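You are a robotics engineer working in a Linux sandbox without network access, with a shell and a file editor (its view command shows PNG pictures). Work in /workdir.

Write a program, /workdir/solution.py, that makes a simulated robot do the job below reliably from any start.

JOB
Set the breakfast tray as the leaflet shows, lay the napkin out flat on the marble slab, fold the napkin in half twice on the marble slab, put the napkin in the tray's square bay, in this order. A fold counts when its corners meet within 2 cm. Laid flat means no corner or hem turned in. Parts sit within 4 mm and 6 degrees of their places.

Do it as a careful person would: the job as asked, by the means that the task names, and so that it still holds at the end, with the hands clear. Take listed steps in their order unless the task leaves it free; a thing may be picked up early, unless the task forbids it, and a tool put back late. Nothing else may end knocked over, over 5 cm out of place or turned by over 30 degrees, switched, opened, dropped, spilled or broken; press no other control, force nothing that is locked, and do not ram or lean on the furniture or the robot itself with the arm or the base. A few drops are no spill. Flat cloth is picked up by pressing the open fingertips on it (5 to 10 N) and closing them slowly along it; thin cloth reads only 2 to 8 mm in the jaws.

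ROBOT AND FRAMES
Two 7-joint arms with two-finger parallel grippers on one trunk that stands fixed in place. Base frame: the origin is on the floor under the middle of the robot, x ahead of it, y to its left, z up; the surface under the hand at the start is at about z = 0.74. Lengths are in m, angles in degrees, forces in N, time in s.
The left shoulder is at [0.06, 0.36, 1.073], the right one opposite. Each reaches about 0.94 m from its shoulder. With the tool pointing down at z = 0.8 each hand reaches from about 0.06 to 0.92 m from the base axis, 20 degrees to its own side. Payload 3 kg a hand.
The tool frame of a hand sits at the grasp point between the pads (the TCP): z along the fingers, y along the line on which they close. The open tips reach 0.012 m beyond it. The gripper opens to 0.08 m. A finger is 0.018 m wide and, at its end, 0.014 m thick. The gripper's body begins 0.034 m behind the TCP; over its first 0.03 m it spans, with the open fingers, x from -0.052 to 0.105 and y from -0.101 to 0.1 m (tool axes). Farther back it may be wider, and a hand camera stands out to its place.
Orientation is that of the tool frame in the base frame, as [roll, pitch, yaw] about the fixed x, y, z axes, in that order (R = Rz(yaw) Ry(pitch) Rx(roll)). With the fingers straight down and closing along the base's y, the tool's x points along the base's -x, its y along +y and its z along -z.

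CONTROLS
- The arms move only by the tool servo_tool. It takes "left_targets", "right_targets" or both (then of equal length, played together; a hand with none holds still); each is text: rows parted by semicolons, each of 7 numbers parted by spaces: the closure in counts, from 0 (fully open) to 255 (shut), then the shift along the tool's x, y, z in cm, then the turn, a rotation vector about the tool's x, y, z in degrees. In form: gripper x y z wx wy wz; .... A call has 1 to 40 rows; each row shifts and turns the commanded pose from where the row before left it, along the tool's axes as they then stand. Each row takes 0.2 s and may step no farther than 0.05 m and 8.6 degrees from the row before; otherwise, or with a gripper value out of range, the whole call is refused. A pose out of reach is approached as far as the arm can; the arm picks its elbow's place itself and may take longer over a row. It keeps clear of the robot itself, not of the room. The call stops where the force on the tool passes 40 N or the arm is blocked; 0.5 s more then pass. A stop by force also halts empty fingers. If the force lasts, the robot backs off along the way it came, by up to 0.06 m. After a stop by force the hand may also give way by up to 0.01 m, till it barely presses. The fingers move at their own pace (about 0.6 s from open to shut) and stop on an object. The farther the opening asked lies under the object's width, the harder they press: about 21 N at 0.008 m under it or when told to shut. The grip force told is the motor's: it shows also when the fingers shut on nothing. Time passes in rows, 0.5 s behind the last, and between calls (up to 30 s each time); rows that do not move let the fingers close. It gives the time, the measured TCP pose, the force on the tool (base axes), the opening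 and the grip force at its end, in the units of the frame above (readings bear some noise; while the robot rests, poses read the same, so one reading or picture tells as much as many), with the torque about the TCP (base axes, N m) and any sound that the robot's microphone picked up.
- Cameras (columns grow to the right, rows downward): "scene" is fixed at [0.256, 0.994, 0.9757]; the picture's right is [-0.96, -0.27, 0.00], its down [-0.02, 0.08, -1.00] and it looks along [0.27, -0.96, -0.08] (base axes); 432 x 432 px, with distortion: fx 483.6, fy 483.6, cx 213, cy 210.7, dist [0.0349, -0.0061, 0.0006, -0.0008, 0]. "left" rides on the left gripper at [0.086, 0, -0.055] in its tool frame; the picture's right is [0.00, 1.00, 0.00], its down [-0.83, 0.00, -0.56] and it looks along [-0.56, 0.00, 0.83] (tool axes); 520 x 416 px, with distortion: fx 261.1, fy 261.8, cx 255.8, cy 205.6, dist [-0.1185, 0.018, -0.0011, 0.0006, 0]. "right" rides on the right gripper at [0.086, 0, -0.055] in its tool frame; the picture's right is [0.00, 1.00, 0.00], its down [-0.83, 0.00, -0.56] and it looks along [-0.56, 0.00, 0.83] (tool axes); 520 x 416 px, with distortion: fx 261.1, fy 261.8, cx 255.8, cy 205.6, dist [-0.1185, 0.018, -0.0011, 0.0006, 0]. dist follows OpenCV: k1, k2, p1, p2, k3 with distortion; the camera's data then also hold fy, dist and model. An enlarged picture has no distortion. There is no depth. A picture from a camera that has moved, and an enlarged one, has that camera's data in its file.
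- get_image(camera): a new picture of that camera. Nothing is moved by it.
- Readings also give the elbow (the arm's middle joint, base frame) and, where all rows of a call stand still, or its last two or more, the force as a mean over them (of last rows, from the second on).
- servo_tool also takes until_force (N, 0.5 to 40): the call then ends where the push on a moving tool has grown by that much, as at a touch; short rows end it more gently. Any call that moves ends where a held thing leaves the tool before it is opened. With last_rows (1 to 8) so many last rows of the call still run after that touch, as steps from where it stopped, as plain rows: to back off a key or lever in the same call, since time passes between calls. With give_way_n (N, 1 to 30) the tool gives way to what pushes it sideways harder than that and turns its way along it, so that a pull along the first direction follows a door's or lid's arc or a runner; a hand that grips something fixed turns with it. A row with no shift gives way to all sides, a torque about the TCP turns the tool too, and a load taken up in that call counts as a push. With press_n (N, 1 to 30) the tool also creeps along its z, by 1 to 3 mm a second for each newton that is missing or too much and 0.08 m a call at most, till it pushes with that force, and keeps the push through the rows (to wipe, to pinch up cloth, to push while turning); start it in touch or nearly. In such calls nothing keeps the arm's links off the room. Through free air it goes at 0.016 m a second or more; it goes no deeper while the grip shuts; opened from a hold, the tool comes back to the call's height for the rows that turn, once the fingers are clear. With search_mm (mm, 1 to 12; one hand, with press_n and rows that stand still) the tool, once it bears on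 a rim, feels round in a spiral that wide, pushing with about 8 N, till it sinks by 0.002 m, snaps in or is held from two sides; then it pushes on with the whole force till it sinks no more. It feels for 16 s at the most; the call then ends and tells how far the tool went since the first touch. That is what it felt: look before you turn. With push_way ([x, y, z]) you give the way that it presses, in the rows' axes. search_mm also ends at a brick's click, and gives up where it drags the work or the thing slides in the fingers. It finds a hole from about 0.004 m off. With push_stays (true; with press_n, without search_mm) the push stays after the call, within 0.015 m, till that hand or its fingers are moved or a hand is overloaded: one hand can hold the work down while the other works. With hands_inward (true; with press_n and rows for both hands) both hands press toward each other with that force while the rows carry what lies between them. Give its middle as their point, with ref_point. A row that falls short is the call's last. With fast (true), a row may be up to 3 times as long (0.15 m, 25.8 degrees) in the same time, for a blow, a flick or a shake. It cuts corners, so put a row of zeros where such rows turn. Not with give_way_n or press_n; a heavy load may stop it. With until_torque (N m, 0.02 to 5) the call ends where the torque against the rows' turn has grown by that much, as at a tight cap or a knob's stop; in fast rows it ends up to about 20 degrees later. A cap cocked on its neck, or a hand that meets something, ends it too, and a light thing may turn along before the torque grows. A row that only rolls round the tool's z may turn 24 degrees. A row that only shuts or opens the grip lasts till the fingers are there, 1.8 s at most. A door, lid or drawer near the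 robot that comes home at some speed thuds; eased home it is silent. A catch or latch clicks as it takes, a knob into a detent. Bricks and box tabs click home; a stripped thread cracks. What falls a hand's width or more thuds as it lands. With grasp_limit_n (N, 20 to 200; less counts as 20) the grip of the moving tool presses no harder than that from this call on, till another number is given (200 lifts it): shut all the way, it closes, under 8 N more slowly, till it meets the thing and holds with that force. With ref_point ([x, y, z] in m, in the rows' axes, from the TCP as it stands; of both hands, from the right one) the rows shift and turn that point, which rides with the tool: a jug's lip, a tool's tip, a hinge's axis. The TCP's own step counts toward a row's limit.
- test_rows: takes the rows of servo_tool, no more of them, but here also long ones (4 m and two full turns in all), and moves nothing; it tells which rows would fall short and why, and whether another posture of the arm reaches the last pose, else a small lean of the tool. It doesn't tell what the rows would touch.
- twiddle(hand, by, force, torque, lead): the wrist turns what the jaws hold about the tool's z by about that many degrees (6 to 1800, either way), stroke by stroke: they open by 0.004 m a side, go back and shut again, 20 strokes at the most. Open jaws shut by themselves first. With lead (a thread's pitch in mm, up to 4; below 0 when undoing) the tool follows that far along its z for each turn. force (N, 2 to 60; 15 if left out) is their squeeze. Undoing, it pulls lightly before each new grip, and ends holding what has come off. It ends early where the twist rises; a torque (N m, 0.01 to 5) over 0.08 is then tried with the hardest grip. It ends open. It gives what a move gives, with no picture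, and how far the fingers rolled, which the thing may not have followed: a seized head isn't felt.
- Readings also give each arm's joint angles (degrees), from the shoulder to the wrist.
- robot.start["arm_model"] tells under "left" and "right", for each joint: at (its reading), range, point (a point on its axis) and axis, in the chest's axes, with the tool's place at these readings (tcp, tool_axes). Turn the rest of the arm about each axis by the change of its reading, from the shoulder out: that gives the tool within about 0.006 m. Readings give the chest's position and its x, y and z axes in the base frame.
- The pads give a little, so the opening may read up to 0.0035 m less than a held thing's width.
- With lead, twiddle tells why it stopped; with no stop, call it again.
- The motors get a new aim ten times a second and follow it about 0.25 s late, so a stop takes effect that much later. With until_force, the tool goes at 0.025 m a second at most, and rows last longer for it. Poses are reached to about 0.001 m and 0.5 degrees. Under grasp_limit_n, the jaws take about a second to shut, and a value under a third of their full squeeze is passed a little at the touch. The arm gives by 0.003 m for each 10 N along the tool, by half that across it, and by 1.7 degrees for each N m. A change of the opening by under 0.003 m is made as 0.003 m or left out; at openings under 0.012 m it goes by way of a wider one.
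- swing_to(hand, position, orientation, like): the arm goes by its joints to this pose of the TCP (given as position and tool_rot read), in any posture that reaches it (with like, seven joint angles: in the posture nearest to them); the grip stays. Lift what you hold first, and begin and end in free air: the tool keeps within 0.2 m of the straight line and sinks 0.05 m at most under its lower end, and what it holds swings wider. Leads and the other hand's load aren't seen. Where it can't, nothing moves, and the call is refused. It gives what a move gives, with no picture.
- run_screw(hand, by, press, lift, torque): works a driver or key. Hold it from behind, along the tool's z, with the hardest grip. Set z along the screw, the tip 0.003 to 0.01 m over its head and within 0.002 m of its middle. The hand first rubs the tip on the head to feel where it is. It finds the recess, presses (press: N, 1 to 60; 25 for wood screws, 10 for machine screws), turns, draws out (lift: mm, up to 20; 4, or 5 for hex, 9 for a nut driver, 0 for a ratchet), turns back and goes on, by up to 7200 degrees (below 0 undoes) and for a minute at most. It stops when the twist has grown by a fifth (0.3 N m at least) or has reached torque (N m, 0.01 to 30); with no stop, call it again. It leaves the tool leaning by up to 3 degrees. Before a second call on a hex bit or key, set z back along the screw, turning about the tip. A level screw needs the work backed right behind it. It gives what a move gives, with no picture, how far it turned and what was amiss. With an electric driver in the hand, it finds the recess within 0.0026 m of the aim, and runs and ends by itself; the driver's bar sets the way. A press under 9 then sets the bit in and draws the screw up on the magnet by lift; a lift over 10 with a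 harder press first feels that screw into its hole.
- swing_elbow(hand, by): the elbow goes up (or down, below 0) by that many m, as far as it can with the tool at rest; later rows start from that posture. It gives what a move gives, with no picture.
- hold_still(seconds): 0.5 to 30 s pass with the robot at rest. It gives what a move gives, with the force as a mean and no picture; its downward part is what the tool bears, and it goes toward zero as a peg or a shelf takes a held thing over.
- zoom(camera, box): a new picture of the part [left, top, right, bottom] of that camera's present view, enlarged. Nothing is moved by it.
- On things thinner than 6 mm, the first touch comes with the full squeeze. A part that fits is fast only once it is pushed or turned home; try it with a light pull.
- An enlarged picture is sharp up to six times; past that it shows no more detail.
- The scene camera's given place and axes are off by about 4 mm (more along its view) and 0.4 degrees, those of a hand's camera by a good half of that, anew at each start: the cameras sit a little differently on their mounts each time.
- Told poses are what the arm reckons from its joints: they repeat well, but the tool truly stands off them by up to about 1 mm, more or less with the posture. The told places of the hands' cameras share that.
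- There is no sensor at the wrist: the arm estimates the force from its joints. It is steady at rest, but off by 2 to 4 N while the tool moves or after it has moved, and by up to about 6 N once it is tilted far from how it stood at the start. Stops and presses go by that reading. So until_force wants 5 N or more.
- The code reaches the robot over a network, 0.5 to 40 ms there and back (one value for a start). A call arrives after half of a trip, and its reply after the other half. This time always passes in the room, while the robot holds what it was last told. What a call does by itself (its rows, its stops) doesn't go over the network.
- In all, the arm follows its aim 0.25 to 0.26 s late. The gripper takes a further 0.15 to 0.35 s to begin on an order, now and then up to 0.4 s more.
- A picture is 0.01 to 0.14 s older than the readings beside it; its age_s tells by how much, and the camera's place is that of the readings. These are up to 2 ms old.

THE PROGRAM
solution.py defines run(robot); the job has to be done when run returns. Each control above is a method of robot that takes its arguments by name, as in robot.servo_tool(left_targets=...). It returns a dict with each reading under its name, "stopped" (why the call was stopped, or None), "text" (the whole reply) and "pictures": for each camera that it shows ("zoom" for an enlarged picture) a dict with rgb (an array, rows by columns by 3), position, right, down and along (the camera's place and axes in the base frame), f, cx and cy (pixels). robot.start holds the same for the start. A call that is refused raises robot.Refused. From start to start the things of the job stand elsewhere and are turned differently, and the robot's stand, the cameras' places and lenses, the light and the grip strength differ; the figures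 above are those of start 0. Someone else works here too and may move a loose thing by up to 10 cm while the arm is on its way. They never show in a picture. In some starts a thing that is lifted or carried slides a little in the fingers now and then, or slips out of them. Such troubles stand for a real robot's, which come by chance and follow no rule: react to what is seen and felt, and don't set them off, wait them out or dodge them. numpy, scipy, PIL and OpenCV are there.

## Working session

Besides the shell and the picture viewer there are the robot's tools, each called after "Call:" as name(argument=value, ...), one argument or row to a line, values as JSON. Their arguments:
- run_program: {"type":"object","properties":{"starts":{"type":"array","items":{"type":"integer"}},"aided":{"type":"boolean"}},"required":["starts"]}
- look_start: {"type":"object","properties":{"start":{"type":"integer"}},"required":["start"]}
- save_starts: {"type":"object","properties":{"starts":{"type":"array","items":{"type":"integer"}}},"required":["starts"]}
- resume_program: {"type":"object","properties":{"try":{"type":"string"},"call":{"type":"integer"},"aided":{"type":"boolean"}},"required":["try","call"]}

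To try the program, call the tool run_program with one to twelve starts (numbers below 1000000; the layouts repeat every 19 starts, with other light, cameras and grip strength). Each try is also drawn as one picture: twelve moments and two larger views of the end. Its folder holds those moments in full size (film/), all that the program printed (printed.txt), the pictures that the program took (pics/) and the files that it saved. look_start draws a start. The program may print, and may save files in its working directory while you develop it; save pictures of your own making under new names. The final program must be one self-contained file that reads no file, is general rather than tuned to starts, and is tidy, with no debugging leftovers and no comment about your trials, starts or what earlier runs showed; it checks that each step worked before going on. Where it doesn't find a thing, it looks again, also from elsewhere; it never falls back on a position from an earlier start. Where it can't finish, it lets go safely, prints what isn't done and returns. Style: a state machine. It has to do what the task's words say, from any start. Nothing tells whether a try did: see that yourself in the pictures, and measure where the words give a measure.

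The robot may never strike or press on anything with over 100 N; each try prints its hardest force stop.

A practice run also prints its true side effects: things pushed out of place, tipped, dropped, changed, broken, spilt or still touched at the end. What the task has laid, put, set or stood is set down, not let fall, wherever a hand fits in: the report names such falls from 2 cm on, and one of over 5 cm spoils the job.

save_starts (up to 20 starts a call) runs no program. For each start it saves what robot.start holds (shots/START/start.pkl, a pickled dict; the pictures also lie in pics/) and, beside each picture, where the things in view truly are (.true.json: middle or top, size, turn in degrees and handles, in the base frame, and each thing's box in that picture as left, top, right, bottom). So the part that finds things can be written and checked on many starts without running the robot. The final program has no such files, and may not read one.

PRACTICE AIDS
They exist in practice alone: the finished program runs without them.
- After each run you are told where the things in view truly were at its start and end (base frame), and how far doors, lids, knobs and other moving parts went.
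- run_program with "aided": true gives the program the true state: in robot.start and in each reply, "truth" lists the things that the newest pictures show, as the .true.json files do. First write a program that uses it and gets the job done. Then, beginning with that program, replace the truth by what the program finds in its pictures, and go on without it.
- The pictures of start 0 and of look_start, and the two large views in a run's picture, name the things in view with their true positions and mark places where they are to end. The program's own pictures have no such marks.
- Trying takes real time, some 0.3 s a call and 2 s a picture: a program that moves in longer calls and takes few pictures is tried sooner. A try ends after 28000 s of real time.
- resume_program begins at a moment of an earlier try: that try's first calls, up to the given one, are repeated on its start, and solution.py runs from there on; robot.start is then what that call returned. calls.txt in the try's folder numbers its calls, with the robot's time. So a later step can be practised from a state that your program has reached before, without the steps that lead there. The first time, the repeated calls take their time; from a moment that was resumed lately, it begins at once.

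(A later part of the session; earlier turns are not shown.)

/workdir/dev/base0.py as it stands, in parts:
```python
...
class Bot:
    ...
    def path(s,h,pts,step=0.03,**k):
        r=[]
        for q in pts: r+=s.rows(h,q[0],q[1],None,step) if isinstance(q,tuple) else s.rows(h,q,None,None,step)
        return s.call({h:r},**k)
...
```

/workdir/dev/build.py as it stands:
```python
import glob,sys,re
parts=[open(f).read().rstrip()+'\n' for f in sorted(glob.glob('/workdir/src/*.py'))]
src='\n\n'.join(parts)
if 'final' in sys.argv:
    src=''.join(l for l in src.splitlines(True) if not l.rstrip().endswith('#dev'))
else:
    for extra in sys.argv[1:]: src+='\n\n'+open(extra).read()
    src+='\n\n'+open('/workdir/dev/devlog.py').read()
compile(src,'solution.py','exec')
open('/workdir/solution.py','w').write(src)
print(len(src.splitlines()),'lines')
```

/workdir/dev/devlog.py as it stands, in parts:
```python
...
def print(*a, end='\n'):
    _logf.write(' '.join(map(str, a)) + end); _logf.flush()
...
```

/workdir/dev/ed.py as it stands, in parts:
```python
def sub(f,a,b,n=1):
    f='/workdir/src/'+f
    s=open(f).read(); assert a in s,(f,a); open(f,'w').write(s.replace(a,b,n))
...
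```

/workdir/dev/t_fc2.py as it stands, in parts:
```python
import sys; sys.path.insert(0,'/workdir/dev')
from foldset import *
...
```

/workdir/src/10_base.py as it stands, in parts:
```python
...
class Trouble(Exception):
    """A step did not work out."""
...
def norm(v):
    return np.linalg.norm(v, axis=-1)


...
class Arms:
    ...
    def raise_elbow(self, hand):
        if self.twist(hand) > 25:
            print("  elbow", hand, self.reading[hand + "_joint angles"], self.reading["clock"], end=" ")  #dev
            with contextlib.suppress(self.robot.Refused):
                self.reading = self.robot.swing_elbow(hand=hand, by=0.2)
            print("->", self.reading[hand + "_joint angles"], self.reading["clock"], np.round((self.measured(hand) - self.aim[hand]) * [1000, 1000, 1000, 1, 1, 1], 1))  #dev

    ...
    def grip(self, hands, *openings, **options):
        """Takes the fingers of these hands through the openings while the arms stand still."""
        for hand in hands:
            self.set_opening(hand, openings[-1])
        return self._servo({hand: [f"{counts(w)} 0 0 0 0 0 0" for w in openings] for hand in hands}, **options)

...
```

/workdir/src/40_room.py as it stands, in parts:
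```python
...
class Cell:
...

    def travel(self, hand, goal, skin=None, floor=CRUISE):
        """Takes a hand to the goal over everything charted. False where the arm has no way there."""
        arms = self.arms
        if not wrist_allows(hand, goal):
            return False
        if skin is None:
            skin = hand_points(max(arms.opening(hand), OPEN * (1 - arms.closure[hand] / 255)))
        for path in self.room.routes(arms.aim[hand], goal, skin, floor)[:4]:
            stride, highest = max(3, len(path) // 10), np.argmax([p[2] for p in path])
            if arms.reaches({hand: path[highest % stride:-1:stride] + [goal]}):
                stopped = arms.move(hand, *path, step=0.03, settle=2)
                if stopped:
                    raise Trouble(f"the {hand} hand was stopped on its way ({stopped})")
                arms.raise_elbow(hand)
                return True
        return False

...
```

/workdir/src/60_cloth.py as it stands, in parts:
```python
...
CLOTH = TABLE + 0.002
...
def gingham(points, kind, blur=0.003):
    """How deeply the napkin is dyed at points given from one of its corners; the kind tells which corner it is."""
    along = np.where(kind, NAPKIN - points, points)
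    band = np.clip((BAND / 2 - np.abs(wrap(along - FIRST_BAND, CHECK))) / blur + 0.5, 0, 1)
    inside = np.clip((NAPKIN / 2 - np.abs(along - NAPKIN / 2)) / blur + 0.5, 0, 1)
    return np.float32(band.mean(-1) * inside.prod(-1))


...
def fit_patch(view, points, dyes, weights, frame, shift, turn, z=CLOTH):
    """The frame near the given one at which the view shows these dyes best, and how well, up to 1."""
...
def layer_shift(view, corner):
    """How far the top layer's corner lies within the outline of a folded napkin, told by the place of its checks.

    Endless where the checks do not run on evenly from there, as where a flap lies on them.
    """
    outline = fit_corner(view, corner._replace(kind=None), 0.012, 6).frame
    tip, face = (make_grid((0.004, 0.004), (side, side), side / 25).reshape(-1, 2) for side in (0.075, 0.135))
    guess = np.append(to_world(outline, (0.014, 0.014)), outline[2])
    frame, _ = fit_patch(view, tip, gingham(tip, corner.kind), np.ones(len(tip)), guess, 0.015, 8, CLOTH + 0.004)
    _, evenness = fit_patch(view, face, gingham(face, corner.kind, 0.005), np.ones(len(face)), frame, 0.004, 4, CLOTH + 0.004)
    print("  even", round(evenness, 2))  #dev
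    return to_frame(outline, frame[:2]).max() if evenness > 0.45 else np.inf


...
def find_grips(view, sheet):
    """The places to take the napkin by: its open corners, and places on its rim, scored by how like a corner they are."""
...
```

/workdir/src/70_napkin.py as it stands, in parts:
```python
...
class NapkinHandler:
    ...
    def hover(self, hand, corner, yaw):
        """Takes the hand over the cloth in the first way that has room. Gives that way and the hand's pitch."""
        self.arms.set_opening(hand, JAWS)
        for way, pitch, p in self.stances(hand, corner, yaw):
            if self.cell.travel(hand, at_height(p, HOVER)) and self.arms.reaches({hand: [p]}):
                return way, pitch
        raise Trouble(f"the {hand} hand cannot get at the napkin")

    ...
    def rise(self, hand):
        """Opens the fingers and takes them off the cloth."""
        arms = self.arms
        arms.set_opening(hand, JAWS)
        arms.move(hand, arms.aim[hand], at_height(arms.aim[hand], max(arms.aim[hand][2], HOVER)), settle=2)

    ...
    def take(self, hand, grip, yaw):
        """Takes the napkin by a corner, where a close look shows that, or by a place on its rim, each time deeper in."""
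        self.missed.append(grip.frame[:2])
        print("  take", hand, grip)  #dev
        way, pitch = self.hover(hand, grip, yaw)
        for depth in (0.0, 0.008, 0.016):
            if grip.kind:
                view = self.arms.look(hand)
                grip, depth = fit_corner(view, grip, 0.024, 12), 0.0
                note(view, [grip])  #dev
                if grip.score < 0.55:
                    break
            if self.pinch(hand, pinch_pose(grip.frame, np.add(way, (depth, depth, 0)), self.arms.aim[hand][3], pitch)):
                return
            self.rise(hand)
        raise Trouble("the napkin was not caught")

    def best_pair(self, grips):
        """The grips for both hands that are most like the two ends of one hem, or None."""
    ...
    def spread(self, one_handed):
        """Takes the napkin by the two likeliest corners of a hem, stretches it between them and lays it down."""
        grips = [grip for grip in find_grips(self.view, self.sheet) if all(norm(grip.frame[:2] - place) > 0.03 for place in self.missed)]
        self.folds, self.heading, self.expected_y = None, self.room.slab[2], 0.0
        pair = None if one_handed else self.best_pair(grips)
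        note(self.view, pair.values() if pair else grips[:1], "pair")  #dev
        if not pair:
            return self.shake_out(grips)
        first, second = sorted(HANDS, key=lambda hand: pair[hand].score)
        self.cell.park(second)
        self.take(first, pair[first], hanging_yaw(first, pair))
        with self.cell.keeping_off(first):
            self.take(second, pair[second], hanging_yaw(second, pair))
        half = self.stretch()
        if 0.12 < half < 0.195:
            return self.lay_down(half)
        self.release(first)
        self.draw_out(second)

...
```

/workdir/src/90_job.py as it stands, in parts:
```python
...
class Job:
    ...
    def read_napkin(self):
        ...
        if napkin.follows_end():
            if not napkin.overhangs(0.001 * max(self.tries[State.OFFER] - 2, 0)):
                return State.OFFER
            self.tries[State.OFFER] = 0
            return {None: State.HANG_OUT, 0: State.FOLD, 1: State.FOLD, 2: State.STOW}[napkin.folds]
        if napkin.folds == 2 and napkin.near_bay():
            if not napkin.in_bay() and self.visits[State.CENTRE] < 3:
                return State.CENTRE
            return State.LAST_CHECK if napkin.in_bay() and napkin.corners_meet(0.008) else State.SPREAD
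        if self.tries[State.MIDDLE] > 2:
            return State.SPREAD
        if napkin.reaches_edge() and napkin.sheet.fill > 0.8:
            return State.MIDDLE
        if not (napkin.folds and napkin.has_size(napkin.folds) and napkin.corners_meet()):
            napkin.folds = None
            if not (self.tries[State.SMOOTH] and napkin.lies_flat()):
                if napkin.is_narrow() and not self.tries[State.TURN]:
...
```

```bash
cd /workdir && sed -n 150,384p src/10_base.py; grep -h -c SHORT runs/05[4-8]_*/log.txt | paste -sd' '; grep -h Trouble runs/05[4-8]_*/log.txt | cut -c1-110 | sort | uniq -c | sort -rn | head -30
```

```text
    def project(self, points):
        d = np.float32((np.asarray(points) - self.position) @ self.axes)
        depth = np.maximum(d[..., 2], 1e-3)
        x, y = np.clip(d[..., 0] / depth, -2, 2), np.clip(d[..., 1] / depth, -2, 2)
        k1, k2, p1, p2, _ = self.dist.tolist()
        r2 = x * x + y * y
        k = 1 + k1 * r2 + k2 * r2 * r2
        bent = [x * k + 2 * p1 * x * y + p2 * (r2 + 2 * x * x), y * k + p1 * (r2 + 2 * y * y) + 2 * p2 * x * y]
        return np.stack(bent, -1) * self.focal + self.middle

    def ground(self, pixels, z=TABLE):
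        """Where the rays of these pixels meet the level z."""
        flat = ((np.asarray(pixels, float) - self.middle) / self.focal).reshape(-1, 1, 2)
        rays = lift(cv2.undistortPoints(flat, np.eye(3), self.dist)[:, 0], 1.0) @ self.axes.T
        return (self.position + rays * ((z - self.position[2]) / rays[:, 2:]))[:, :2]

    def _unhidden(self):
        """The pixels that the hand's own fingers and body leave free."""
        free = np.ones(self.rgb.shape[:2], np.uint8)
        gap = self.opening / 2
        blocks = [box_points((-0.03, 0.022), (y, y + 0.04), (-0.04, -0.032)) for y in np.arange(-0.1, 0.09, 0.04)]
        for s in (-1, 1):
            pad = box_points((-0.011, 0.011), (s * (gap - 0.002), s * (gap + 0.016)), (-0.009, 0.014))
            root = box_points((-0.012, 0.012), (s * (gap + 0.004), s * (gap + 0.028)), (-0.04, -0.026))
            blocks += [pad, np.vstack([pad[::2], root])]
        for block in blocks:
            self._hide(free, self.tool[:3] + block @ axes(self.tool).T)
        free[[0, -1]] = free[:, [0, -1]] = 0
        return free

    def _hide(self, free, points):
        cv2.fillConvexPoly(free, cv2.convexHull(np.round(self.project(points)).astype(np.int32)), 0)

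    def behind(self, bodies, floor=0.0):
        """The same view without what lies under the floor, or what these bodies, each given by its points, cover."""
        view = copy.copy(self)
        view.free, view.floor = self.free.copy(), floor
        for points in bodies:
            self._hide(view.free, points)
        return view

    def sample(self, image, pixels, border=cv2.BORDER_REPLICATE):
        flat = np.asarray(pixels, np.float32).reshape(-1, 2)
        padded = np.pad(flat, ((0, -len(flat) % 512), (0, 0))).reshape(-1, 512, 2)
        values = cv2.remap(image, padded, None, cv2.INTER_LINEAR, borderMode=border)
        return values.reshape(-1, *image.shape[2:])[:len(flat)].reshape(*pixels.shape[:-1], *image.shape[2:])

    def sees(self, pixels):
        return self.sample(self.free, pixels, cv2.BORDER_CONSTANT) > 0

    def tones_at(self, points):
        """The tones at these points, and which of the points are in sight."""
        pixels = self.project(points)
        return self.sample(self.tones, pixels), self.sees(pixels) & (points[..., 2] > self.floor)

    def contrast(self, points, normals, reach, sharp=False):
        """How plainly an edge shows across each point, from 0 to 1, and which of the points are in sight.

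        With sharp, what goes on changing outside the edge, as in soft shade or in print, does not count.
        """
        weights = np.float32([2.5, 2.0, 1.0])
        (inner, seen), (outer, seen_too) = (self.tones_at(points + s * reach * normals) for s in (-1, 1))
        step = norm((inner - outer) * weights)
        noise = norm((self.tones_at(points + 3 * reach * normals)[0] - outer) * weights) if sharp else 0.0
        return (step - noise) / (step + noise + 0.15), seen & seen_too


def make_grid(low, high, step):
    x, y = (np.arange(a, b + step / 2, step) for a, b in zip(low, high))
    return np.stack(np.meshgrid(x, y, indexing="ij"), -1)


# ---------------------------------------------------------------- the arms

def counts(opening):
    return int(round(np.clip(255 * (1 - opening / OPEN), 0, 255)))


class Arms:
    """Moves the hands to poses of the base frame and takes their pictures."""

    def __init__(self, robot):
        self.robot = robot
        self.reading = robot.start
        self.aim = {hand: np.zeros(6) for hand in HANDS}
        self.aim = {hand: self.measured(hand) for hand in HANDS}
        self.closure = {hand: counts(self.opening(hand)) for hand in HANDS}
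        self.correction = {hand: np.zeros(9) for hand in HANDS}
        self.white = {hand: np.array([0.11, 0.12]) for hand in HANDS}
        self.lens = {}

    def measured(self, hand):
        return pose_from(self.reading[hand + "_position"], self.reading[hand + "_tool_rot"], self.aim[hand][3])

    def opening(self, hand):
        return self.reading[hand + "_grip_width"]

    def force(self, hand):
        return np.array(self.reading.get(hand + "_mean force", self.reading[hand + "_force"]))

    def _track(self, paths, step, turn):
        """The poses, row by row, that take each hand through its waypoints in step with the other."""
        tracks = {hand: [self.aim[hand]] for hand in paths}
        for goals in zip(*paths.values()):
            spans = [goal - track[-1] for goal, track in zip(goals, tracks.values())]
            n = max(max(norm(s[:3]) / step, np.hypot(s[3], norm(s[4:])) * 1.15 / turn) for s in spans)
            n = max(1, int(np.ceil(n - 1e-6)))
            for span, track in zip(spans, tracks.values()):
                start = track[-1]
                track += [start + span * (i + 1) / n for i in range(n)]
        return tracks

    def _rows(self, hand, track, closure=None):
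        """The rows of a track, in the course of which the fingers go evenly to the closure, if one is given."""
        rows = []
        closures = np.linspace(self.closure[hand], self.closure[hand] if closure is None else closure, len(track))
        for a, b, fingers in zip(track, track[1:], closures[1:]):
            shift = axes(a).T @ (b[:3] - a[:3]) * 100
            turn = Rotation.from_matrix(axes(a).T @ axes(b)).as_rotvec(degrees=True)
            rows.append(f"{fingers:.0f} " + " ".join(f"{v:.4f}" for v in (*shift, *turn)))
        return rows

    def _servo(self, rows, **options):
        self.reading = self.robot.servo_tool(**{h + "_targets": ";".join(r) for h, r in rows.items()}, **options)
        if "40 N" in (self.reading["stopped"] or ""): print("HARD", self.reading["clock"], options, self.reading["stopped"][:150])  #dev
        return self.reading["stopped"]

    def move_both(self, paths, step=0.045, turn=8.4, settle=0, **options):
        """Runs the waypoints of one hand or both. Tells why the move ended early, or None."""
        tracks = self._track(paths, step, turn)
        tracks = {hand: track + [track[-1]] * settle for hand, track in tracks.items()}
        for first in range(0, len(next(iter(tracks.values()))) - 1, 40):
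            part = {hand: track[first:first + 41] for hand, track in tracks.items()}
            stopped = self._servo({hand: self._rows(hand, track) for hand, track in part.items()}, **options)
            for hand, track in part.items():
                self.aim[hand] = track[-1]
                miss = self.measured(hand) - track[-1]
                if stopped or norm(miss[:3]) > 0.003 or norm(miss[3:]) > 1.5:
                    self.aim[hand] = self.measured(hand)
                if not stopped and (norm(miss[:3]) > 0.012 or norm(miss[3:]) > 5):
                    stopped = "fell short"
                    print("SHORT", hand, miss, track[-1], [l for l in self.reading["text"].split("\n") if "reach" in l or hand + "_joint" in l])  #dev
            if stopped:
                return stopped
        return None

    def move(self, hand, *waypoints, **options):
        return self.move_both({hand: waypoints}, **options)

    def twist(self, hand):
        """How far the upper arm or the forearm is rolled out of the arm's upright plane."""
        return np.abs(self.reading[hand + "_joint angles"])[[2, 4]].max()

    def raise_elbow(self, hand):
        if self.twist(hand) > 25:
            print("  elbow", hand, self.reading[hand + "_joint angles"], self.reading["clock"], end=" ")  #dev
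            with contextlib.suppress(self.robot.Refused):
                self.reading = self.robot.swing_elbow(hand=hand, by=0.2)
            print("->", self.reading[hand + "_joint angles"], self.reading["clock"], np.round((self.measured(hand) - self.aim[hand]) * [1000, 1000, 1000, 1, 1, 1], 1))  #dev

    def swing(self, hand, goal, roll=0.0):
        """Goes to the goal by the joints, into the posture with the elbow upright and the forearm rolled that far."""
        rot = Rotation.from_matrix(axes(goal)).as_euler("xyz", degrees=True)
        s, aside = SIDE[hand], float(bearing(goal[:2] - SHOULDER[hand]))
        like = [-s * aside, 0, 0, 145, roll, 40, s * (float(goal[3]) - aside) - roll]
        try:
            self.reading = self.robot.swing_to(hand=hand, position=goal[:3].tolist(), orientation=rot.tolist(), like=like)
        except self.robot.Refused as refusal:
            raise Trouble(f"the {hand} arm finds no way back") from refusal
        self.aim[hand] = goal.copy()
        self.aim[hand] = self.measured(hand)
        print("  SWING", hand, self.aim[hand], self.reading[hand + "_joint angles"])  #dev

    def home_in(self, hand, goal, tolerance=0.0006):
        """Takes out what a free hand's measured pose still lacks of the goal."""
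        for _ in range(3):
            miss = goal - self.measured(hand)
            if norm(miss[:3]) < tolerance and norm(miss[3:]) < 0.6:
                break
            if self.move(hand, self.aim[hand] + miss, settle=1):
                return
        self.aim[hand] = goal.copy()

    def reaches(self, paths):
        """Whether the arms can follow these waypoints from where they are."""
        if not all(wrist_allows(hand, p) for hand, path in paths.items() for p in path):
            return False
        tracks = self._track(paths, 0.15, 30)
        rows = {hand + "_targets": ";".join(self._rows(hand, track)) for hand, track in tracks.items()}
        try:
            return "fall short" not in self.robot.test_rows(**rows)["text"]
        except self.robot.Refused:
            return False

    def set_opening(self, hand, opening):
        """The opening that the next move goes to."""
        self.closure[hand] = counts(opening)

    def grip(self, hands, *openings, **options):
        """Takes the fingers of these hands through the openings while the arms stand still."""
        for hand in hands:
            self.set_opening(hand, openings[-1])
        return self._servo({hand: [f"{counts(w)} 0 0 0 0 0 0" for w in openings] for hand in hands}, **options)

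    def move_fingers(self, goals, opening, steps, **options):
        """Takes the fingers evenly to that opening while their hands move to the goals."""
        rows = {hand: self._rows(hand, np.linspace(self.aim[hand], goal, steps + 1), counts(opening))
                for hand, goal in goals.items()}
        for hand, goal in goals.items():
            self.set_opening(hand, opening)
            rows[hand] += self._rows(hand, [goal] * 3)
        stopped = self._servo(rows, **options)
        for hand, goal in goals.items():
            self.aim[hand] = self.measured(hand) if stopped or options else goal
        return stopped

    def look(self, hand):
        picture = self.robot.get_image(camera=hand)["pictures"][hand]
        return View(picture, self.measured(hand), self.opening(hand), self.correction[hand], self.white[hand])

    def zoom(self, hand, points):
        """An enlarged picture that takes in these points, as far as the camera sees them."""
        whole = self.lens.get(hand) or self.look(hand)
        self.lens[hand] = whole
        tool = self.measured(hand)
        in_tool = (np.reshape(points, (-1, 3)) - tool[:3]) @ axes(tool)
        pixels = whole.project(whole.tool[:3] + in_tool @ axes(whole.tool).T)
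        low, high = np.clip(pixels.min(0), 0, whole.size), np.clip(pixels.max(0), 0, whole.size)
        span = whole.size * np.clip(np.max((high - low) / whole.size), 0.17, 1.0)
        corner = np.clip((low + high - span) / 2, 0, whole.size - span)
        box = [int(v) for v in (*corner, *(corner + span))]
        picture = self.robot.zoom(camera=hand, box=box)["pictures"]["zoom"]
        return View(picture, tool, self.opening(hand), self.correction[hand], self.white[hand])

0 0 3 0 0 1 1 0 0 3 0 0 0 0 0 0 0 0 0 0 0 0 0 0 0 0 1 1 0 0 0 0 0 0 0 0 3 6 2 2 0 2 0 0 5 0 0 1 0 0 2 0 0 1 1 0 0 2 1 0
     15 Trouble while laying the napkin flat: no hand can get at the napkin.
     14 Trouble while putting a held part aside: there is no place to put the egg aside.
      8 Trouble while seating a part: no hand can get at the pepper shaker.
      6 Trouble while seating a part: the egg is nowhere to be seen.
      3 Trouble while seating a part: the pepper shaker is nowhere to be seen.
      3 Trouble while looking at the napkin: the left hand was stopped on its way (fell short).
      3 Trouble while laying the napkin flat: the left hand was stopped on its way (fell short).
      3 Trouble while folding the napkin: the napkin's end was not well caught.
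      2 Trouble while standing a fallen part up: the fingers did not close on the egg.
      2 Trouble while sliding the napkin to the table's edge: the left hand was stopped on its way (fell short).
      2 Trouble while laying the napkin flat: the napkin was not caught.
      1 Trouble while standing a fallen part up: the left hand was stopped on its way (stopped in row 4 (left hand): t
      1 Trouble while standing a fallen part up: no hand can get at the fallen salt shaker.
      1 Trouble while sliding the napkin to the table's edge: the left hand was stopped on its way (stopped in row 1 (
      1 Trouble while seating a part: the right hand was stopped on its way (stopped in row 7 (right hand): the held t
      1 Trouble while seating a part: the right hand was stopped on its way (stopped in row 24 (right hand): the held 
      1 Trouble while laying the napkin flat: the napkin was not carried (stopped in row 8 (right hand): the held thin
      1 Trouble while laying the napkin flat: the napkin slipped.
```

```bash
cd /workdir && grep -B3 -A1 "stopped on its way" runs/05[4-8]_*/log.txt | grep -v -E 'NAP|PAIRS' | cut -c6-260 | grep -E 'SHORT|Trouble|==|HARD' | head -50
```

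```text
054_start192/log.txt-SHORT left [ 0.0012  0.0087 -0.0133  0.6893 -0.0681  3.4058] [  0.6107   0.2395   0.87   -90.8865  20.2764  -1.8464] ['left_joint angles: [11.4, 24.6, 4.5, 118.0, -28.5, 48.3, -53.5]']
054_start192/log.txt-HARD 109.2 {'until_force': 15} stopped in row 4 (left hand): the force on the tool passed its limit at 40 N (the readings are from after the stop); the commanded pose is now the mea
054_start192/log.txt-SHORT left [ 0.0028 -0.0007  0.0119 -0.2034  0.3046  1.2989] [0.42 0.56 1.07 0.   0.   0.  ] ['left_joint angles: [-13.5, -23.9, -13.8, 140.8, -7.1, 63.6, -23.0]']
054_start192/log.txt:Trouble while looking at the napkin: the left hand was stopped on its way (fell short).
054_start192/log.txt-SHORT left [ 0.0003  0.0162  0.0395  4.5279 -0.0035  0.5522] [   0.3981   -0.0447    0.83   -183.1795   -0.832   -14.9769] ['left_joint angles: [37.9, 12.7, 10.0, 139.1, -35.3, 21.5, -98.9]', 'left hand out of reach, approached as far
054_start192/log.txt:Trouble while laying the napkin flat: the left hand was stopped on its way (fell short).
054_start207/log.txt-HARD 105.4 {} stopped in row 16 (left hand): the force on the tool passed its limit at 40 N (the readings are from after the stop); the commanded pose is now the me
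055_start197/log.txt:Trouble while seating a part: the right hand was stopped on its way (stopped in row 24 (right hand): the held thing left the tool; the commanded pose is now the measured one).
055_start197/log.txt-== FREE_PART 437.6
055_start199/log.txt:Trouble while standing a fallen part up: the left hand was stopped on its way (stopped in row 4 (left hand): the held thing left the tool; the commanded pose is now the measured one).
055_start199/log.txt-== FREE_PART 702.4
055_start200/log.txt:Trouble while seating a part: the right hand was stopped on its way (stopped in row 7 (right hand): the held thing left the tool; the commanded pose is now the measured one).
055_start200/log.txt-== FREE_PART 205.3
056_start190/log.txt-HARD 104.7 {} stopped in row 18 (left hand): the force on the tool passed its limit at 40 N (the readings are from after the stop); the commanded pose is now the me
056_start208/log.txt-HARD 723.5 {} stopped in row 27 (left hand): the force on the tool passed its limit at 40 N (the readings are from after the stop); the commanded pose is now the me
056_start208/log.txt-HARD 828.8 {} stopped in row 27 (left hand): the force on the tool passed its limit at 40 N (the readings are from after the stop); the commanded pose is now the me
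057_start190/log.txt-HARD 106.0 {} stopped in row 17 (left hand): the force on the tool passed its limit at 40 N (the readings are from after the stop); the commanded pose is now the me
057_start190/log.txt-== OFFER 501.2
057_start190/log.txt-SHORT left [ 0.0019  0.0058  0.0414  1.2223  0.3037 -0.1154] [  0.2956   0.0458   0.83   -88.8223  -5.9987  -0.1233] ['left_joint angles: [34.9, -3.9, 18.9, 161.0, 14.1, 18.5, -47.1]', 'left hand out of reach, approached as far as the
057_start190/log.txt:Trouble while sliding the napkin to the table's edge: the left hand was stopped on its way (fell short).
057_start192/log.txt-SHORT left [ 0.0006  0.0078 -0.0126  0.7481 -0.0766  3.2348] [  0.6104   0.2397   0.87   -90.7836  20.0797  -1.8086] ['left_joint angles: [11.1, 24.4, 4.8, 118.4, -28.6, 48.0, -53.2]']
057_start192/log.txt-SHORT left [ 0.0026 -0.0006  0.0117 -0.1     0.0023  1.3   ] [0.42 0.56 1.07 0.   0.   0.  ] ['left_joint angles: [-12.1, -24.0, -15.2, 140.8, -7.5, 63.8, -22.7]']
057_start192/log.txt:Trouble while looking at the napkin: the left hand was stopped on its way (fell short).
057_start192/log.txt-SHORT left [0.0011 0.0141 0.0394 4.4623 0.179  0.3588] [   0.398    -0.0434    0.83   -182.8904   -0.7564  -14.9809] ['left_joint angles: [39.6, 12.8, 8.5, 138.9, -34.9, 21.7, -98.8]', 'left hand out of reach, approached as far as the
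057_start192/log.txt:Trouble while laying the napkin flat: the left hand was stopped on its way (fell short).
057_start192/log.txt-== OFFER 792.1
057_start192/log.txt-SHORT left [-0.0006  0.0059  0.0404  0.8576  0.0069 -0.1893] [  0.3453   0.0494   0.83   -88.5523  -5.9981  -0.1516] ['left_joint angles: [-11.3, 0.6, 58.3, 156.0, 10.1, 19.5, -50.1]', 'left hand out of reach, approached as far as the
057_start192/log.txt:Trouble while sliding the napkin to the table's edge: the left hand was stopped on its way (fell short).
057_start201/log.txt-== OFFER 794.6
057_start201/log.txt-HARD 803.4 {} stopped in row 1 (right hand): the force on the tool passed its limit at 40 N (the readings are from after the stop); the commanded pose is now the me
057_start201/log.txt:Trouble while sliding the napkin to the table's edge: the left hand was stopped on its way (stopped in row 1 (right hand): the force on the tool passed its limit at 40 N (the readings are from after the stop); the commanded pose is no
057_start207/log.txt-HARD 108.2 {} stopped in row 16 (left hand): the force on the tool passed its limit at 40 N (the readings are from after the stop); the commanded pose is now the me
057_start208/log.txt-HARD 102.7 {} stopped in row 14 (left hand): the force on the tool passed its limit at 40 N (the readings are from after the stop); the commanded pose is now the me
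058_start192/log.txt-SHORT left [ 0.0015  0.0086 -0.013   0.87    0.0147  3.3729] [  0.6106   0.2393   0.87   -90.685   20.1828  -1.7746] ['left_joint angles: [11.6, 24.7, 4.3, 117.9, -28.3, 48.3, -53.3]']
058_start192/log.txt-HARD 116.1 {} stopped in row 14 (left hand): the force on the tool passed its limit at 40 N (the readings are from after the stop); the commanded pose is now the me
058_start192/log.txt-SHORT left [-0.0013  0.0138  0.0381  4.1666  0.1972  0.6633] [   0.398    -0.0448    0.83   -183.1795   -0.832   -14.9769] ['left_joint angles: [38.2, 13.0, 10.1, 138.8, -35.3, 21.9, -99.0]', 'left hand out of reach, approached as far
058_start192/log.txt:Trouble while laying the napkin flat: the left hand was stopped on its way (fell short).
058_start207/log.txt-SHORT left [ 0.0019 -0.0027  0.017  -0.1134  0.9031  1.6983] [0.42 0.56 1.07 0.   0.   0.  ] ['left_joint angles: [-12.6, -24.5, -14.1, 140.5, -8.1, 64.8, -21.9]']
058_start207/log.txt:Trouble while looking at the napkin: the left hand was stopped on its way (fell short).
```

```bash
cd /workdir && cat > /tmp/e1.py <<'EOF'
import sys; sys.path.insert(0,'/workdir/dev')
from ed import *
sub('40_room.py','''    def travel(self, hand, goal, skin=None, floor=CRUISE):''','''    def travel(self, hand, goal, skin=None, floor=CRUISE, first_try=True):''')
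sub('40_room.py','''                if stopped:
                    raise Trouble(f"the {hand} hand was stopped on its way ({stopped})")
                arms.raise_elbow(hand)
                return True''','''                if stopped and not (stopped == FELL_SHORT and first_try):
                    raise Trouble(f"the {hand} hand was stopped on its way ({stopped})")
                arms.raise_elbow(hand)
                return not stopped or self.travel(hand, goal, skin, floor, first_try=False)''')
sub('10_base.py','''stopped = "fell short"''','''stopped = FELL_SHORT''')
sub('10_base.py','''def counts(opening):''','''FELL_SHORT = "it fell short"


def counts(opening):''')
sub('60_cloth.py','''(0.014, 0.014)), outline[2])
    frame, _ = fit_patch(view, tip, gingham(tip, corner.kind), np.ones(len(tip)), guess, 0.015, 8, CLOTH + 0.004)''','''(0.0105, 0.0105)), outline[2])
    frame, _ = fit_patch(view, tip, gingham(tip, corner.kind), np.ones(len(tip)), guess, 0.0155, 8, CLOTH + 0.004)''')
sub('70_napkin.py','''        self.missed.append(grip.frame[:2])
        print("  take", hand, grip)  #dev
        way, pitch = self.hover(hand, grip, yaw)
''','''        place = grip.frame[:2]
        self.missed.append(place)
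        print("  take", hand, grip)  #dev
        way, pitch = self.hover(hand, grip, yaw)
''')
sub('70_napkin.py','''self.arms.aim[hand][3], pitch)):
                return
            self.rise(hand)
        raise Trouble("the napkin was not caught")''','''self.arms.aim[hand][3], pitch)):
                self.missed.pop()
                return
            self.rise(hand)
        self.missed.append(place)
        raise Trouble("the napkin was not caught")''')
sub('70_napkin.py','''        grips = [grip for grip in find_grips(self.view, self.sheet) if all(norm(grip.frame[:2] - place) > 0.03 for place in self.missed)]''',
'''        grips = [grip for grip in find_grips(self.view, self.sheet)
                 if sum(norm(grip.frame[:2] - place) < 0.03 for place in self.missed) < 2]''')
EOF
python3 /tmp/e1.py; grep -n "fell short" src/*.py; cat src/50_tray.py
```

```text
src/10_base.py:225:FELL_SHORT = "it fell short"
# ---------------------------------------------------------------- setting the tray

ORDER = ("egg cup", "egg", "honey pot", "beaker", "butter pot", "salt shaker", "pepper shaker")
GRIP_HEIGHT = {"egg cup": 0.04, "egg": 0.032, "honey pot": 0.039, "beaker": 0.052, "butter pot": 0.029,
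               "salt shaker": 0.044, "pepper shaker": 0.044}
CUP_FLOOR = 0.028
ON_REST = 0.005
FOUND, SURE = 0.2, 0.33
Plan = collections.namedtuple("Plan", "hand take opening put target")


class TraySetter:
    """Finds the parts, hands them across the slab where need be and seats them in the tray."""

    SURVEYS = (("left", (-0.08, 0.32, 0.36, 0, 26), (0.16, 0.33, 0.36, 0, 30), (0.0, 0.33, 0.38, 65, 28)),
               ("left", (0.2, 0.33, 0.26, 25, 35), (0.0, 0.33, 0.28, -70, 30), (-0.14, 0.3, 0.26, -110, 30),
                (-0.04, 0.05, 0.36, -30, 28)),
               ("right", (-0.04, 0.0, 0.38, 20, 28), (0.0, -0.3, 0.34, 0, 28), (0.08, -0.2, 0.3, 50, 30)))

    def __init__(self, cell):
        self.cell, self.arms, self.room = cell, cell.arms, cell.room
        self.seated = []
        self.doubted, self.not_at = set(), collections.defaultdict(list)
        self.held = None

    def seat_of(self, name):
        if name == "egg":
            return self.seat_of("egg cup") + UP * CUP_FLOOR
        return lift(to_world(self.room.tray, WELLS[name][:2]), TRAY_FLOOR)

    # looking

    def places(self, name):
        """The places at which the part may stand."""
        room = self.room
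        spots = to_world(room.slab, make_grid((-0.22, -0.48), (0.38, 0.5), 0.003)).reshape(-1, 2)
        spots = spots[~room.under_leaflet(spots)]
        for other, (foot, _) in room.parts.items():
            if other != name and {name, other} != {"egg", "egg rest"}:
                spots = spots[norm(spots - foot[:2]) > SHAPES[other].radius + SHAPES[name].radius - 0.008]
        for spot in self.not_at[name]:
            spots = spots[norm(spots - spot[:2]) > 0.03]
        on_tray = np.all(np.abs(to_frame(room.tray, spots)) < TRAY / 2, -1)
        feet = lift(spots, np.where(on_tray, TRAY_FLOOR, TABLE))
        if name == "egg" and "egg rest" in room.parts:
            feet[norm(spots - room.parts["egg rest"][0][:2]) < 0.01, 2] = TABLE + ON_REST
        return feet

    @staticmethod
    def best_guess(name, views, places):
        """The part at the best of these places, standing or lying, whichever the views bear out more."""
        standing = SHAPES[name].rated(views, *SHAPES[name].find(views, places)[:2])
        lying = FALLEN[name].find(views, places)
        print("  fallen", name, *[(f.foot, f.axis, round(f.score, 2)) for f in (standing, lying)])  #dev
        return max(standing, lying, key=lambda find: find.score)

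    def survey(self):
        """Finds every part that is not yet seated, looking on from elsewhere while one is missing or in doubt.

        Those that have not plainly shown upright by then may have fallen over, and want a closer look.
        """
        room, views = self.room, []
        wanted = [name for name in SHAPES if name not in self.seated]
        for hand, *spots in self.SURVEYS:
            room.chart()
            views += self.cell.views(hand, *spots)
            for name in wanted:
                room.parts.pop(name, None)
            found = {name: SHAPES[name].find(views, self.places(name)) for name in wanted}
            doubtful = set(wanted) & set(ORDER)
            while found:
                name = max(found, key=lambda n: found[n].score)
                foot, _, score = found.pop(name)
                print("  survey", name, foot, round(score, 2))  #dev
                if score > (SURE if name in self.doubted else FOUND):
                    doubtful.discard(name)
                if score > (0.13 if name == "egg rest" else FOUND):
                    room.parts[name] = (foot, UP)
                    found.update({other: SHAPES[other].find(views, self.places(other)) for other in found
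                                  if norm(found[other].foot - foot) < SHAPES[other].radius + SHAPES[name].radius})
            if not doubtful:
                break
        self.doubted = doubtful
        if doubtful: n = next(COUNT); [keep(f"sv{n}_{i}", view) for i, view in enumerate(views)]; print("  sv", n)  #dev
        for name in sorted(doubtful):
            foot, axis, score = self.best_guess(name, views, self.places(name))
            if score > 0.25:
                room.parts[name] = (foot, axis)

    def fit_tray(self, views, shift, turn, held=()):
        """Finds the tray anew, and takes the seated parts along with it."""
        room = self.room
        bodies = [SHAPES[name].body(*room.parts[name]) for name in self.seated] if shift < 0.01 else []
        edges = tray_edges(0.003 if shift < 0.01 else 0.008, self.seated)
        views = [view.behind([*bodies, *held]) for view in views]
        frame, score = fit_outline(views, edges, room.tray, shift, turn, 0.0002)
        showing = outline_score(views, edges, frame[None], 0.0015)[1][0]
        print("  tray", frame, round(score, 2), round(showing, 2))  #dev
        if score < 0.45 * showing or not views:
            raise Trouble("the tray is not where it was")
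        room.tray = room.tray + (frame - room.tray) * showing ** 2
        for name in self.seated:
            room.parts[name] = (self.seat_of(name), UP)

    def find_tray(self):
        """Finds the tray from above, and from aside where that does not show it."""
        views = []
        x, y = to_frame(self.room.slab, self.room.tray[:2])
        for way in ((0.36, 0, 15), (0.4, -40, 25)):
            self.room.chart()
            views += self.cell.views("right", (x + 0.04, y, *way))
            with contextlib.suppress(Trouble):
                return self.fit_tray(views, 0.11, 15)
        raise Trouble("the tray is nowhere to be seen")

    def check_tray(self):
        """Looks the tray over and keeps as seated only those parts that stand in their seats."""
        self.find_tray()
        self.room.chart()
        x, y = to_frame(self.room.slab, to_world(self.room.tray, (0.1, 0)))
        doubtful = list(self.seated)
        for way in ((0.24, 0, 28), (0.24, 70, 20), (0.24, -50, 25)):
            for view in self.cell.views("right", (x, y, *way)) if doubtful else ():
                self.fit_tray([view], 0.006, 1)
                doubtful = [name for name in doubtful if not self.confirm(name, view, 0.52)]
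        if "egg" in self.seated and "egg" not in doubtful:
            doubtful = [name for name in doubtful if name != "egg cup"]
        self.seated = [name for name in self.seated if name not in doubtful]

    @staticmethod
    def in_hand(name, view, grip):
        """The foot and axis of the held part in the tool frame: as they were, unless the view shows it slid."""
        shape, tool, best = SHAPES[name], view.tool, np.zeros(3)

        def fit(trials, reach):
            pivots = Rotation.from_rotvec(np.outer(trials[:, 2], [0, 1, 0]), degrees=True)
            feet, ups = pivots.apply(grip[0]) + trials[:, [0, 2, 1]] * [1, 0, 1], pivots.apply(grip[1])
            return shape.score([view], tool[:3] + feet @ axes(tool).T, ups @ axes(tool).T, reach, False), feet, ups

        unmoved = fit(frames_around(best, (0.001, 0.002, 0), (0.0005, 0.0005, 1)), 0.0006)[0].max()
        for step in (0.003, 0.0015, 0.0006):
            steps = step * np.array([1, 1, 1500])
            trials = frames_around(best, 3 * steps, steps)
            scores, feet, ups = fit(trials, step)
            pick = np.argmax(scores - 8 * norm(trials[:, :2]) - 0.003 * np.abs(trials[:, 2]))
            best = trials[pick]
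        print("  in hand", name, best * [1000, 1000, 1], round(scores[pick], 2), round(unmoved, 2))  #dev
        return (feet[pick], ups[pick]) if scores[pick] > unmoved + 0.12 else grip

    # planning

    def stances(self, hand, name, foot, pitch, opening, lean=0):
        """The poses in which the hand can hold the part at that place, with their worth, the best first.

        With a lean along its closing line, the hand also stands off that way, to get into a corner.
        """
        skin, found = hand_points(opening), []
        for yaw in range(-210, 211, 15):
            aside = np.sign(lean) * unit(yaw + 90)
            centre = foot[:2] + aside * (opening / 2 - SHAPES[name].radius - 0.004)
            p = pose(centre, foot[2] + GRIP_HEIGHT[name], yaw, pitch, abs(lean) * aside)
            strain = arm_strain(hand, p)
            clearance = self.room.clearance(p, skin) if wrist_allows(hand, p) and strain < 1 else 0
            if clearance:
                twist = abs(yaw - bearing(p[:2] - SHOULDER[hand]) + 20 * SIDE[hand])
                found.append((np.log(clearance / 0.022) - twist / 300 - (abs(pitch) + 2 * abs(lean)) / 40 - 1.2 * strain, p))
        return sorted(found, key=lambda item: -item[0])

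    def plan(self, hand, name, targets, least=-9.0, cramped=False):
        """How the hand can take the part and set it down at one of the targets, or None."""
        foot, width = self.room.parts[name][0], 2 * SHAPES[name].radius
        self.room.chart(without=[name, "egg cup", "egg rest"] if name == "egg" else [name])
        opening, options = OPEN if cramped else width + 0.018, []
        for pitch in (0, 12, 24, 36, -12, -24):
            takes = [stance for lean in ((-15, -7, 7, 15) if cramped else (0,))
                     for stance in self.stances(hand, name, foot, pitch, opening, lean)[:3]]
            for rank, target in enumerate(targets if takes else ()):
                for put_worth, put in self.stances(hand, name, target, pitch, width + 0.01)[:3]:
                    options += [(worth + put_worth - 0.1 * rank - abs(put[3] - take[3]) / 600,
                                 Plan(hand, take, opening, put, target)) for worth, take in takes]
        options = sorted((option for option in options if option[0] > least), key=lambda option: -option[0])
        if options:
            self.cell.park(OTHER[hand])
        for worth, plan in options[:16]:
            path = [shifted(plan.take, dz=0.1), plan.take, shifted(plan.take, dz=0.05), shifted(plan.put, dz=0.05), plan.put]
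            if self.arms.reaches({hand: path}):
                print("  plan", hand, name, round(worth, 2), plan.take, plan.put, cramped)  #dev
                return plan
        return None

    def relay_spots(self, name, start):
        """Free places that both hands reach, those nearest to the part's way from there first."""
        room = self.room
        room.chart(without=[name])
        spots = to_world(room.slab, make_grid((-0.17, -0.18), (0.12, 0.34), 0.02)).reshape(-1, 2)
        free = ndimage.distance_transform_edt(room.relief[0.003] <= TABLE + 0.001)[room.cells(spots)] * room.CELL
        spread = np.array([norm(spots - SHOULDER[hand]) for hand in HANDS])
        cost = 12 * np.maximum(0.075 - free, 0) + 6 * np.maximum(np.abs(spread - 0.54) - 0.14, 0).sum(0)
        cost += 0.5 * (norm(spots - start[:2]) + norm(spots - room.tray[:2]))
        chosen = []
        for i in np.argsort(cost):
            if free[i] > SHAPES[name].radius + 0.015 and all(norm(spots[i] - c[:2]) > 0.05 for c in chosen):
                chosen.append(lift(spots[i], TABLE))
        return chosen[:4]

    # handling

    def holds(self, hand, name):
        return -0.013 < self.arms.opening(hand) - 2 * SHAPES[name].radius < 0.004

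    def take(self, name, plan):
        """Grips the part where a close look shows it. Gives its foot and axis in the tool frame."""
        arms, shape, hand, take = self.arms, SHAPES[name], plan.hand, plan.take
        foot = self.room.parts[name][0]
        self.room.chart()
        arms.set_opening(hand, plan.opening)
        hover = at_height(take, foot[2] + shape.height + 0.04)
        if not self.cell.travel(hand, hover):
            raise Trouble(f"the {hand} hand has no way to the {name}")
        view = arms.look(hand)
        keep(f"hover{next(COUNT)}_{name}", view)  #dev
        seen, score = shape.find_close(view, foot)
        print("  hover", name, seen, (seen - foot) * 1000, round(score, 2))  #dev
        if score < 0.52:
            raise Trouble(f"the {name} is not where it was")
        take = shifted(take, *(seen - foot))
        if arms.move(hand, at_height(take, hover[2]), take, step=0.006, settle=1, until_force=8):
            raise Trouble(f"the fingers met something on their way down to the {name}")
        arms.home_in(hand, take)
        view = arms.look(hand)
        keep(f"down{next(COUNT)}_{name}", view)  #dev
        score = shape.score([view], shape.refine([view], seen)[None], UP, 0.0012, coloured=False)[0]
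        print("  down", name, (shape.refine([view], seen) - seen) * 1000, round(score, 2))  #dev
        if score < 0.35:
            raise Trouble(f"the {name} is not between the fingers")
        return self.close_on(hand, name, seen, UP)

    @staticmethod
    def grip_at(p, foot, axis):
        """The foot and axis of a part in the frame of a tool that has closed on it at this pose."""
        return (foot - p[:3]) @ axes(p) * [1, 0, 1], axis @ axes(p)

    def close_on(self, hand, name, foot, axis):
        arms = self.arms
        arms.grip([hand], 2 * SHAPES[name].radius - 0.014, grasp_limit_n=20 if name == "egg" else 200)
        print("  grip", arms.opening(hand), arms.reading[hand + "_gripper_force"])  #dev
        if not self.holds(hand, name):
            raise Trouble(f"the fingers did not close on the {name}")
        del self.room.parts[name]
        self.held = hand, name, self.grip_at(arms.measured(hand), foot, axis)
        return self.held[2]

    def carry(self, hand, name, grip, goal):
        """Carries the part low over the table, so that it could not fall far."""
        shape, (foot, axis) = SHAPES[name], grip
        skin = np.concatenate([hand_points(2 * shape.radius), shape.body(foot, axis), [foot]])
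        self.room.chart()
        if not self.cell.travel(hand, goal, skin, TABLE + GRIP_HEIGHT[name] + 0.011):
            raise Trouble(f"the {hand} hand has no way on with the {name}")
        if not self.holds(hand, name):
            raise Trouble(f"the {name} slipped out")

    @staticmethod
    def upright_at(put, grip, target):
        """The pose, near the planned one, that has the held part upright on the target."""
        foot, axis = grip
        p = pose(put, 0, put[3], np.degrees(np.arctan2(axis[0], -axis[2])))
        return shifted(p, *(target - p[:3] - axes(p) @ foot))

    def let_go(self, hand, name):
        arms = self.arms
        arms.grip([hand], 2 * SHAPES[name].radius + 0.01)
        self.held = None
        rise = SHAPES[name].height - GRIP_HEIGHT[name] + 0.04
        arms.move(hand, shifted(arms.aim[hand], dz=rise), step=0.015, settle=2)

    def lower(self, hand, goal):
        """Sets the held part down. Tells how far above the goal it came to rest."""
        arms = self.arms
        near = shifted(goal, dz=min(0.013, arms.aim[hand][2] - goal[2]))
        if not arms.move(hand, near, step=0.005, until_force=6):
            arms.move(hand, shifted(goal, dz=-0.002), step=0.002, until_force=5)
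        print("  lower", (arms.measured(hand) - goal) * [1000, 1000, 1000, 1, 1, 1], arms.force(hand), arms.reading["stopped"])  #dev
        return arms.measured(hand)[2] - goal[2]

    def put_on_table(self, hand, name, grip, put, target):
        self.carry(hand, name, grip, self.upright_at(put, grip, target + 0.012 * UP))
        view = self.arms.look(hand)
        keep(f"held{next(COUNT)}_{name}", view)  #dev
        grip = self.in_hand(name, view, grip)
        self.lower(hand, self.upright_at(put, grip, target))
        self.let_go(hand, name)
        self.room.parts[name] = (target, UP)

    def put_in_seat(self, name, grip, put, offsets):
        """Lines the part up over its seat by eye and lowers it in. False where it stays on the rim."""
        arms, hand = self.arms, "right"
        above = UP * (0.026 if name == "egg" else 0.018)
        self.carry(hand, name, grip, self.upright_at(put, grip, self.seat_of(name) + above))
        for offset in offsets:
            view = arms.look(hand)
            keep(f"seat{next(COUNT)}_{name}", view)  #dev
            if not self.holds(hand, name):
                raise Trouble(f"the {name} slipped out")
            self.in_hand(name, view, grip)  #dev
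            self.fit_tray([view], 0.006, 1, [view.tool[:3] + SHAPES[name].body(*grip) @ axes(view.tool).T])
            goal = self.upright_at(put, grip, self.seat_of(name) + lift(offset, 0))
            arms.home_in(hand, shifted(goal, *above), 0.0003)
            if self.lower(hand, goal) < 0.0045 and self.holds(hand, name):
                self.let_go(hand, name)
                return True
            arms.move(hand, shifted(goal, *above), step=0.01, settle=2)
        return False

    def put_aside(self):
        """Stands what a hand still holds on a free place nearby."""
        hand, name, grip = self.held
        now = self.arms.aim[hand]
        pitch = np.degrees(np.arctan2(grip[1][0], -grip[1][2]))
        spots = self.relay_spots(name, now)
        if hand == "right":
            spots.insert(0, lift(to_world(self.room.tray, BAY), TRAY_FLOOR))
        self.room.chart()
        for spot in sorted(spots, key=lambda s: norm(s - now[:3])):
            for _, put in self.stances(hand, name, spot, pitch, OPEN)[:4]:
                if self.arms.reaches({hand: [shifted(put, dz=0.05), put]}):
                    self.put_on_table(hand, name, grip, put, spot)
                    return
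        raise Trouble(f"there is no place to put the {name} aside")

    def free_hands(self):
        if self.held and self.holds(*self.held[:2]):
            self.put_aside()
        self.held = None

    def confirm(self, name, view, least=0.62):
        """Whether the view shows the part upright in its seat."""
        seat = self.seat_of(name)
        others = [SHAPES[other].body(*self.room.parts[other]) for other in self.seated
                  if norm(self.seat_of(other)[:2] - view.position[:2]) < norm(seat[:2] - view.position[:2]) - 0.02]
        foot, score = SHAPES[name].find_close(view.behind(others, seat[2] + (0.019 if name == "egg" else 0.011)), seat)
        print("  confirm", name, (foot - seat) * 1000, round(score, 2))  #dev
        return norm(foot - seat) < 0.005 and score > least

    def seat(self, name, plan, offsets):
        if not self.put_in_seat(name, self.take(name, plan), plan.put, offsets):
            return False
        self.room.parts[name] = (self.seat_of(name), UP)
        view = self.arms.look("right")
        keep(f"done{next(COUNT)}_{name}", view)  #dev
        if not self.confirm(name, view):
            raise Trouble(f"the {name} is not seated")
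        self.seated.append(name)
        return True

    def set_part(self, name):
        """Brings the part to its seat. One that stays on the rim is stood aside and gripped afresh."""
        self.doubted.add(name)
        if name not in self.room.parts:
            raise Trouble(f"the {name} is nowhere to be seen")
        plan = self.plan("right", name, [self.seat_of(name)], least=-2.5)
        foot = self.room.parts[name][0]
        if not plan:
            spots = self.relay_spots(name, foot)
            hand = "left" if to_frame(self.room.slab, foot)[1] > 0.05 else "right"
            relay = (self.plan(hand, name, spots, least=-3.2) or self.plan(hand, name, spots, cramped=True)
                     or self.plan(hand, name, spots))
            if relay:
                self.put_on_table(hand, name, self.take(name, relay), relay.put, relay.target)
        for offsets in (np.zeros((1, 2)), np.vstack([(0, 0), 0.0017 * unit(np.array([0, 180, 60, 240, 120, 300]))])):
            plan = plan or self.plan("right", name, [self.seat_of(name)])
            if not plan:
                raise Trouble(f"no hand can get at the {name}")
            if self.seat(name, plan, offsets):
                return self.doubted.discard(name)
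            self.put_aside()
            plan = None
        raise Trouble(f"the {name} does not go into its seat")
```

```bash
cd /workdir && sed -i 's/napkin.corners_meet(0.008)/napkin.corners_meet(0.005)/' src/90_job.py && python3 dev/build.py && python3 dev/lint.py; python3 -c "import solution" && grep -n "NO_TRAY" solution.py | head; cat dev/sm.py
```

```text
2688 lines
undefined {'VARIANTS', 'sweep'}
unused {'_N', '__init__'}
attrs set()
2414:            if NO_TRAY and self.arms.reading["clock"] > 850: return print("Gave up: time")  #dev
2492:        if NO_TRAY: sweep(self); self.setter.check_tray = lambda: 0; self.setter.seated = list(ORDER); return self.turn_to_napkin()  #dev
2630:NO_TRAY = globals().get('NO_TRAY', False)
import sys,glob,re,itertools
for d in sorted(glob.glob('/workdir/runs/%s*'%sys.argv[1])):
    try: L=open(d+'/log.txt').read().split('\n')
    except OSError: print(d.split('/')[-1],'no log'); continue
    out=[]
    for l in L:
        if l.startswith('PAIRS'):
            w=l.split(); t=w[1]
            if t.startswith('FREE'): continue
            if t[-1] in '0': out.append(t[:-1])
            else: out.append('%s[%s]'%(t,' '.join(w[2:4]) if t[-1]=='1' else w[7]))
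        elif re.match('Trouble|CRASH|SKIP|TRAYMOVED|HARD|SHORT|Gave|The tray',l): out.append('<'+re.sub('Trouble while [^:]*: ','',l)[:11 if l.startswith('SHORT') else 48]+'>')
        elif l.startswith('  inset') or l.startswith('VAR'): out.append(l.strip())
    res=[]; i=0
    while i<len(out):
        for k in (1,2,3):
            n=1
            while out[i+n*k:i+(n+1)*k]==out[i:i+k]: n+=1
            if n>1: res.append('(%s)x%d'%(' '.join(out[i:i+k]),n)); i+=n*k; break
        else: res.append(out[i]); i+=1
    t=[l for l in L if l.startswith('==')]
    print(d.split('/')[-1],' '.join(res).replace('FOLD_','').replace('_STRIP','').replace('SMOOTH','SM'), t[-1].split()[-1] if t else '')
```

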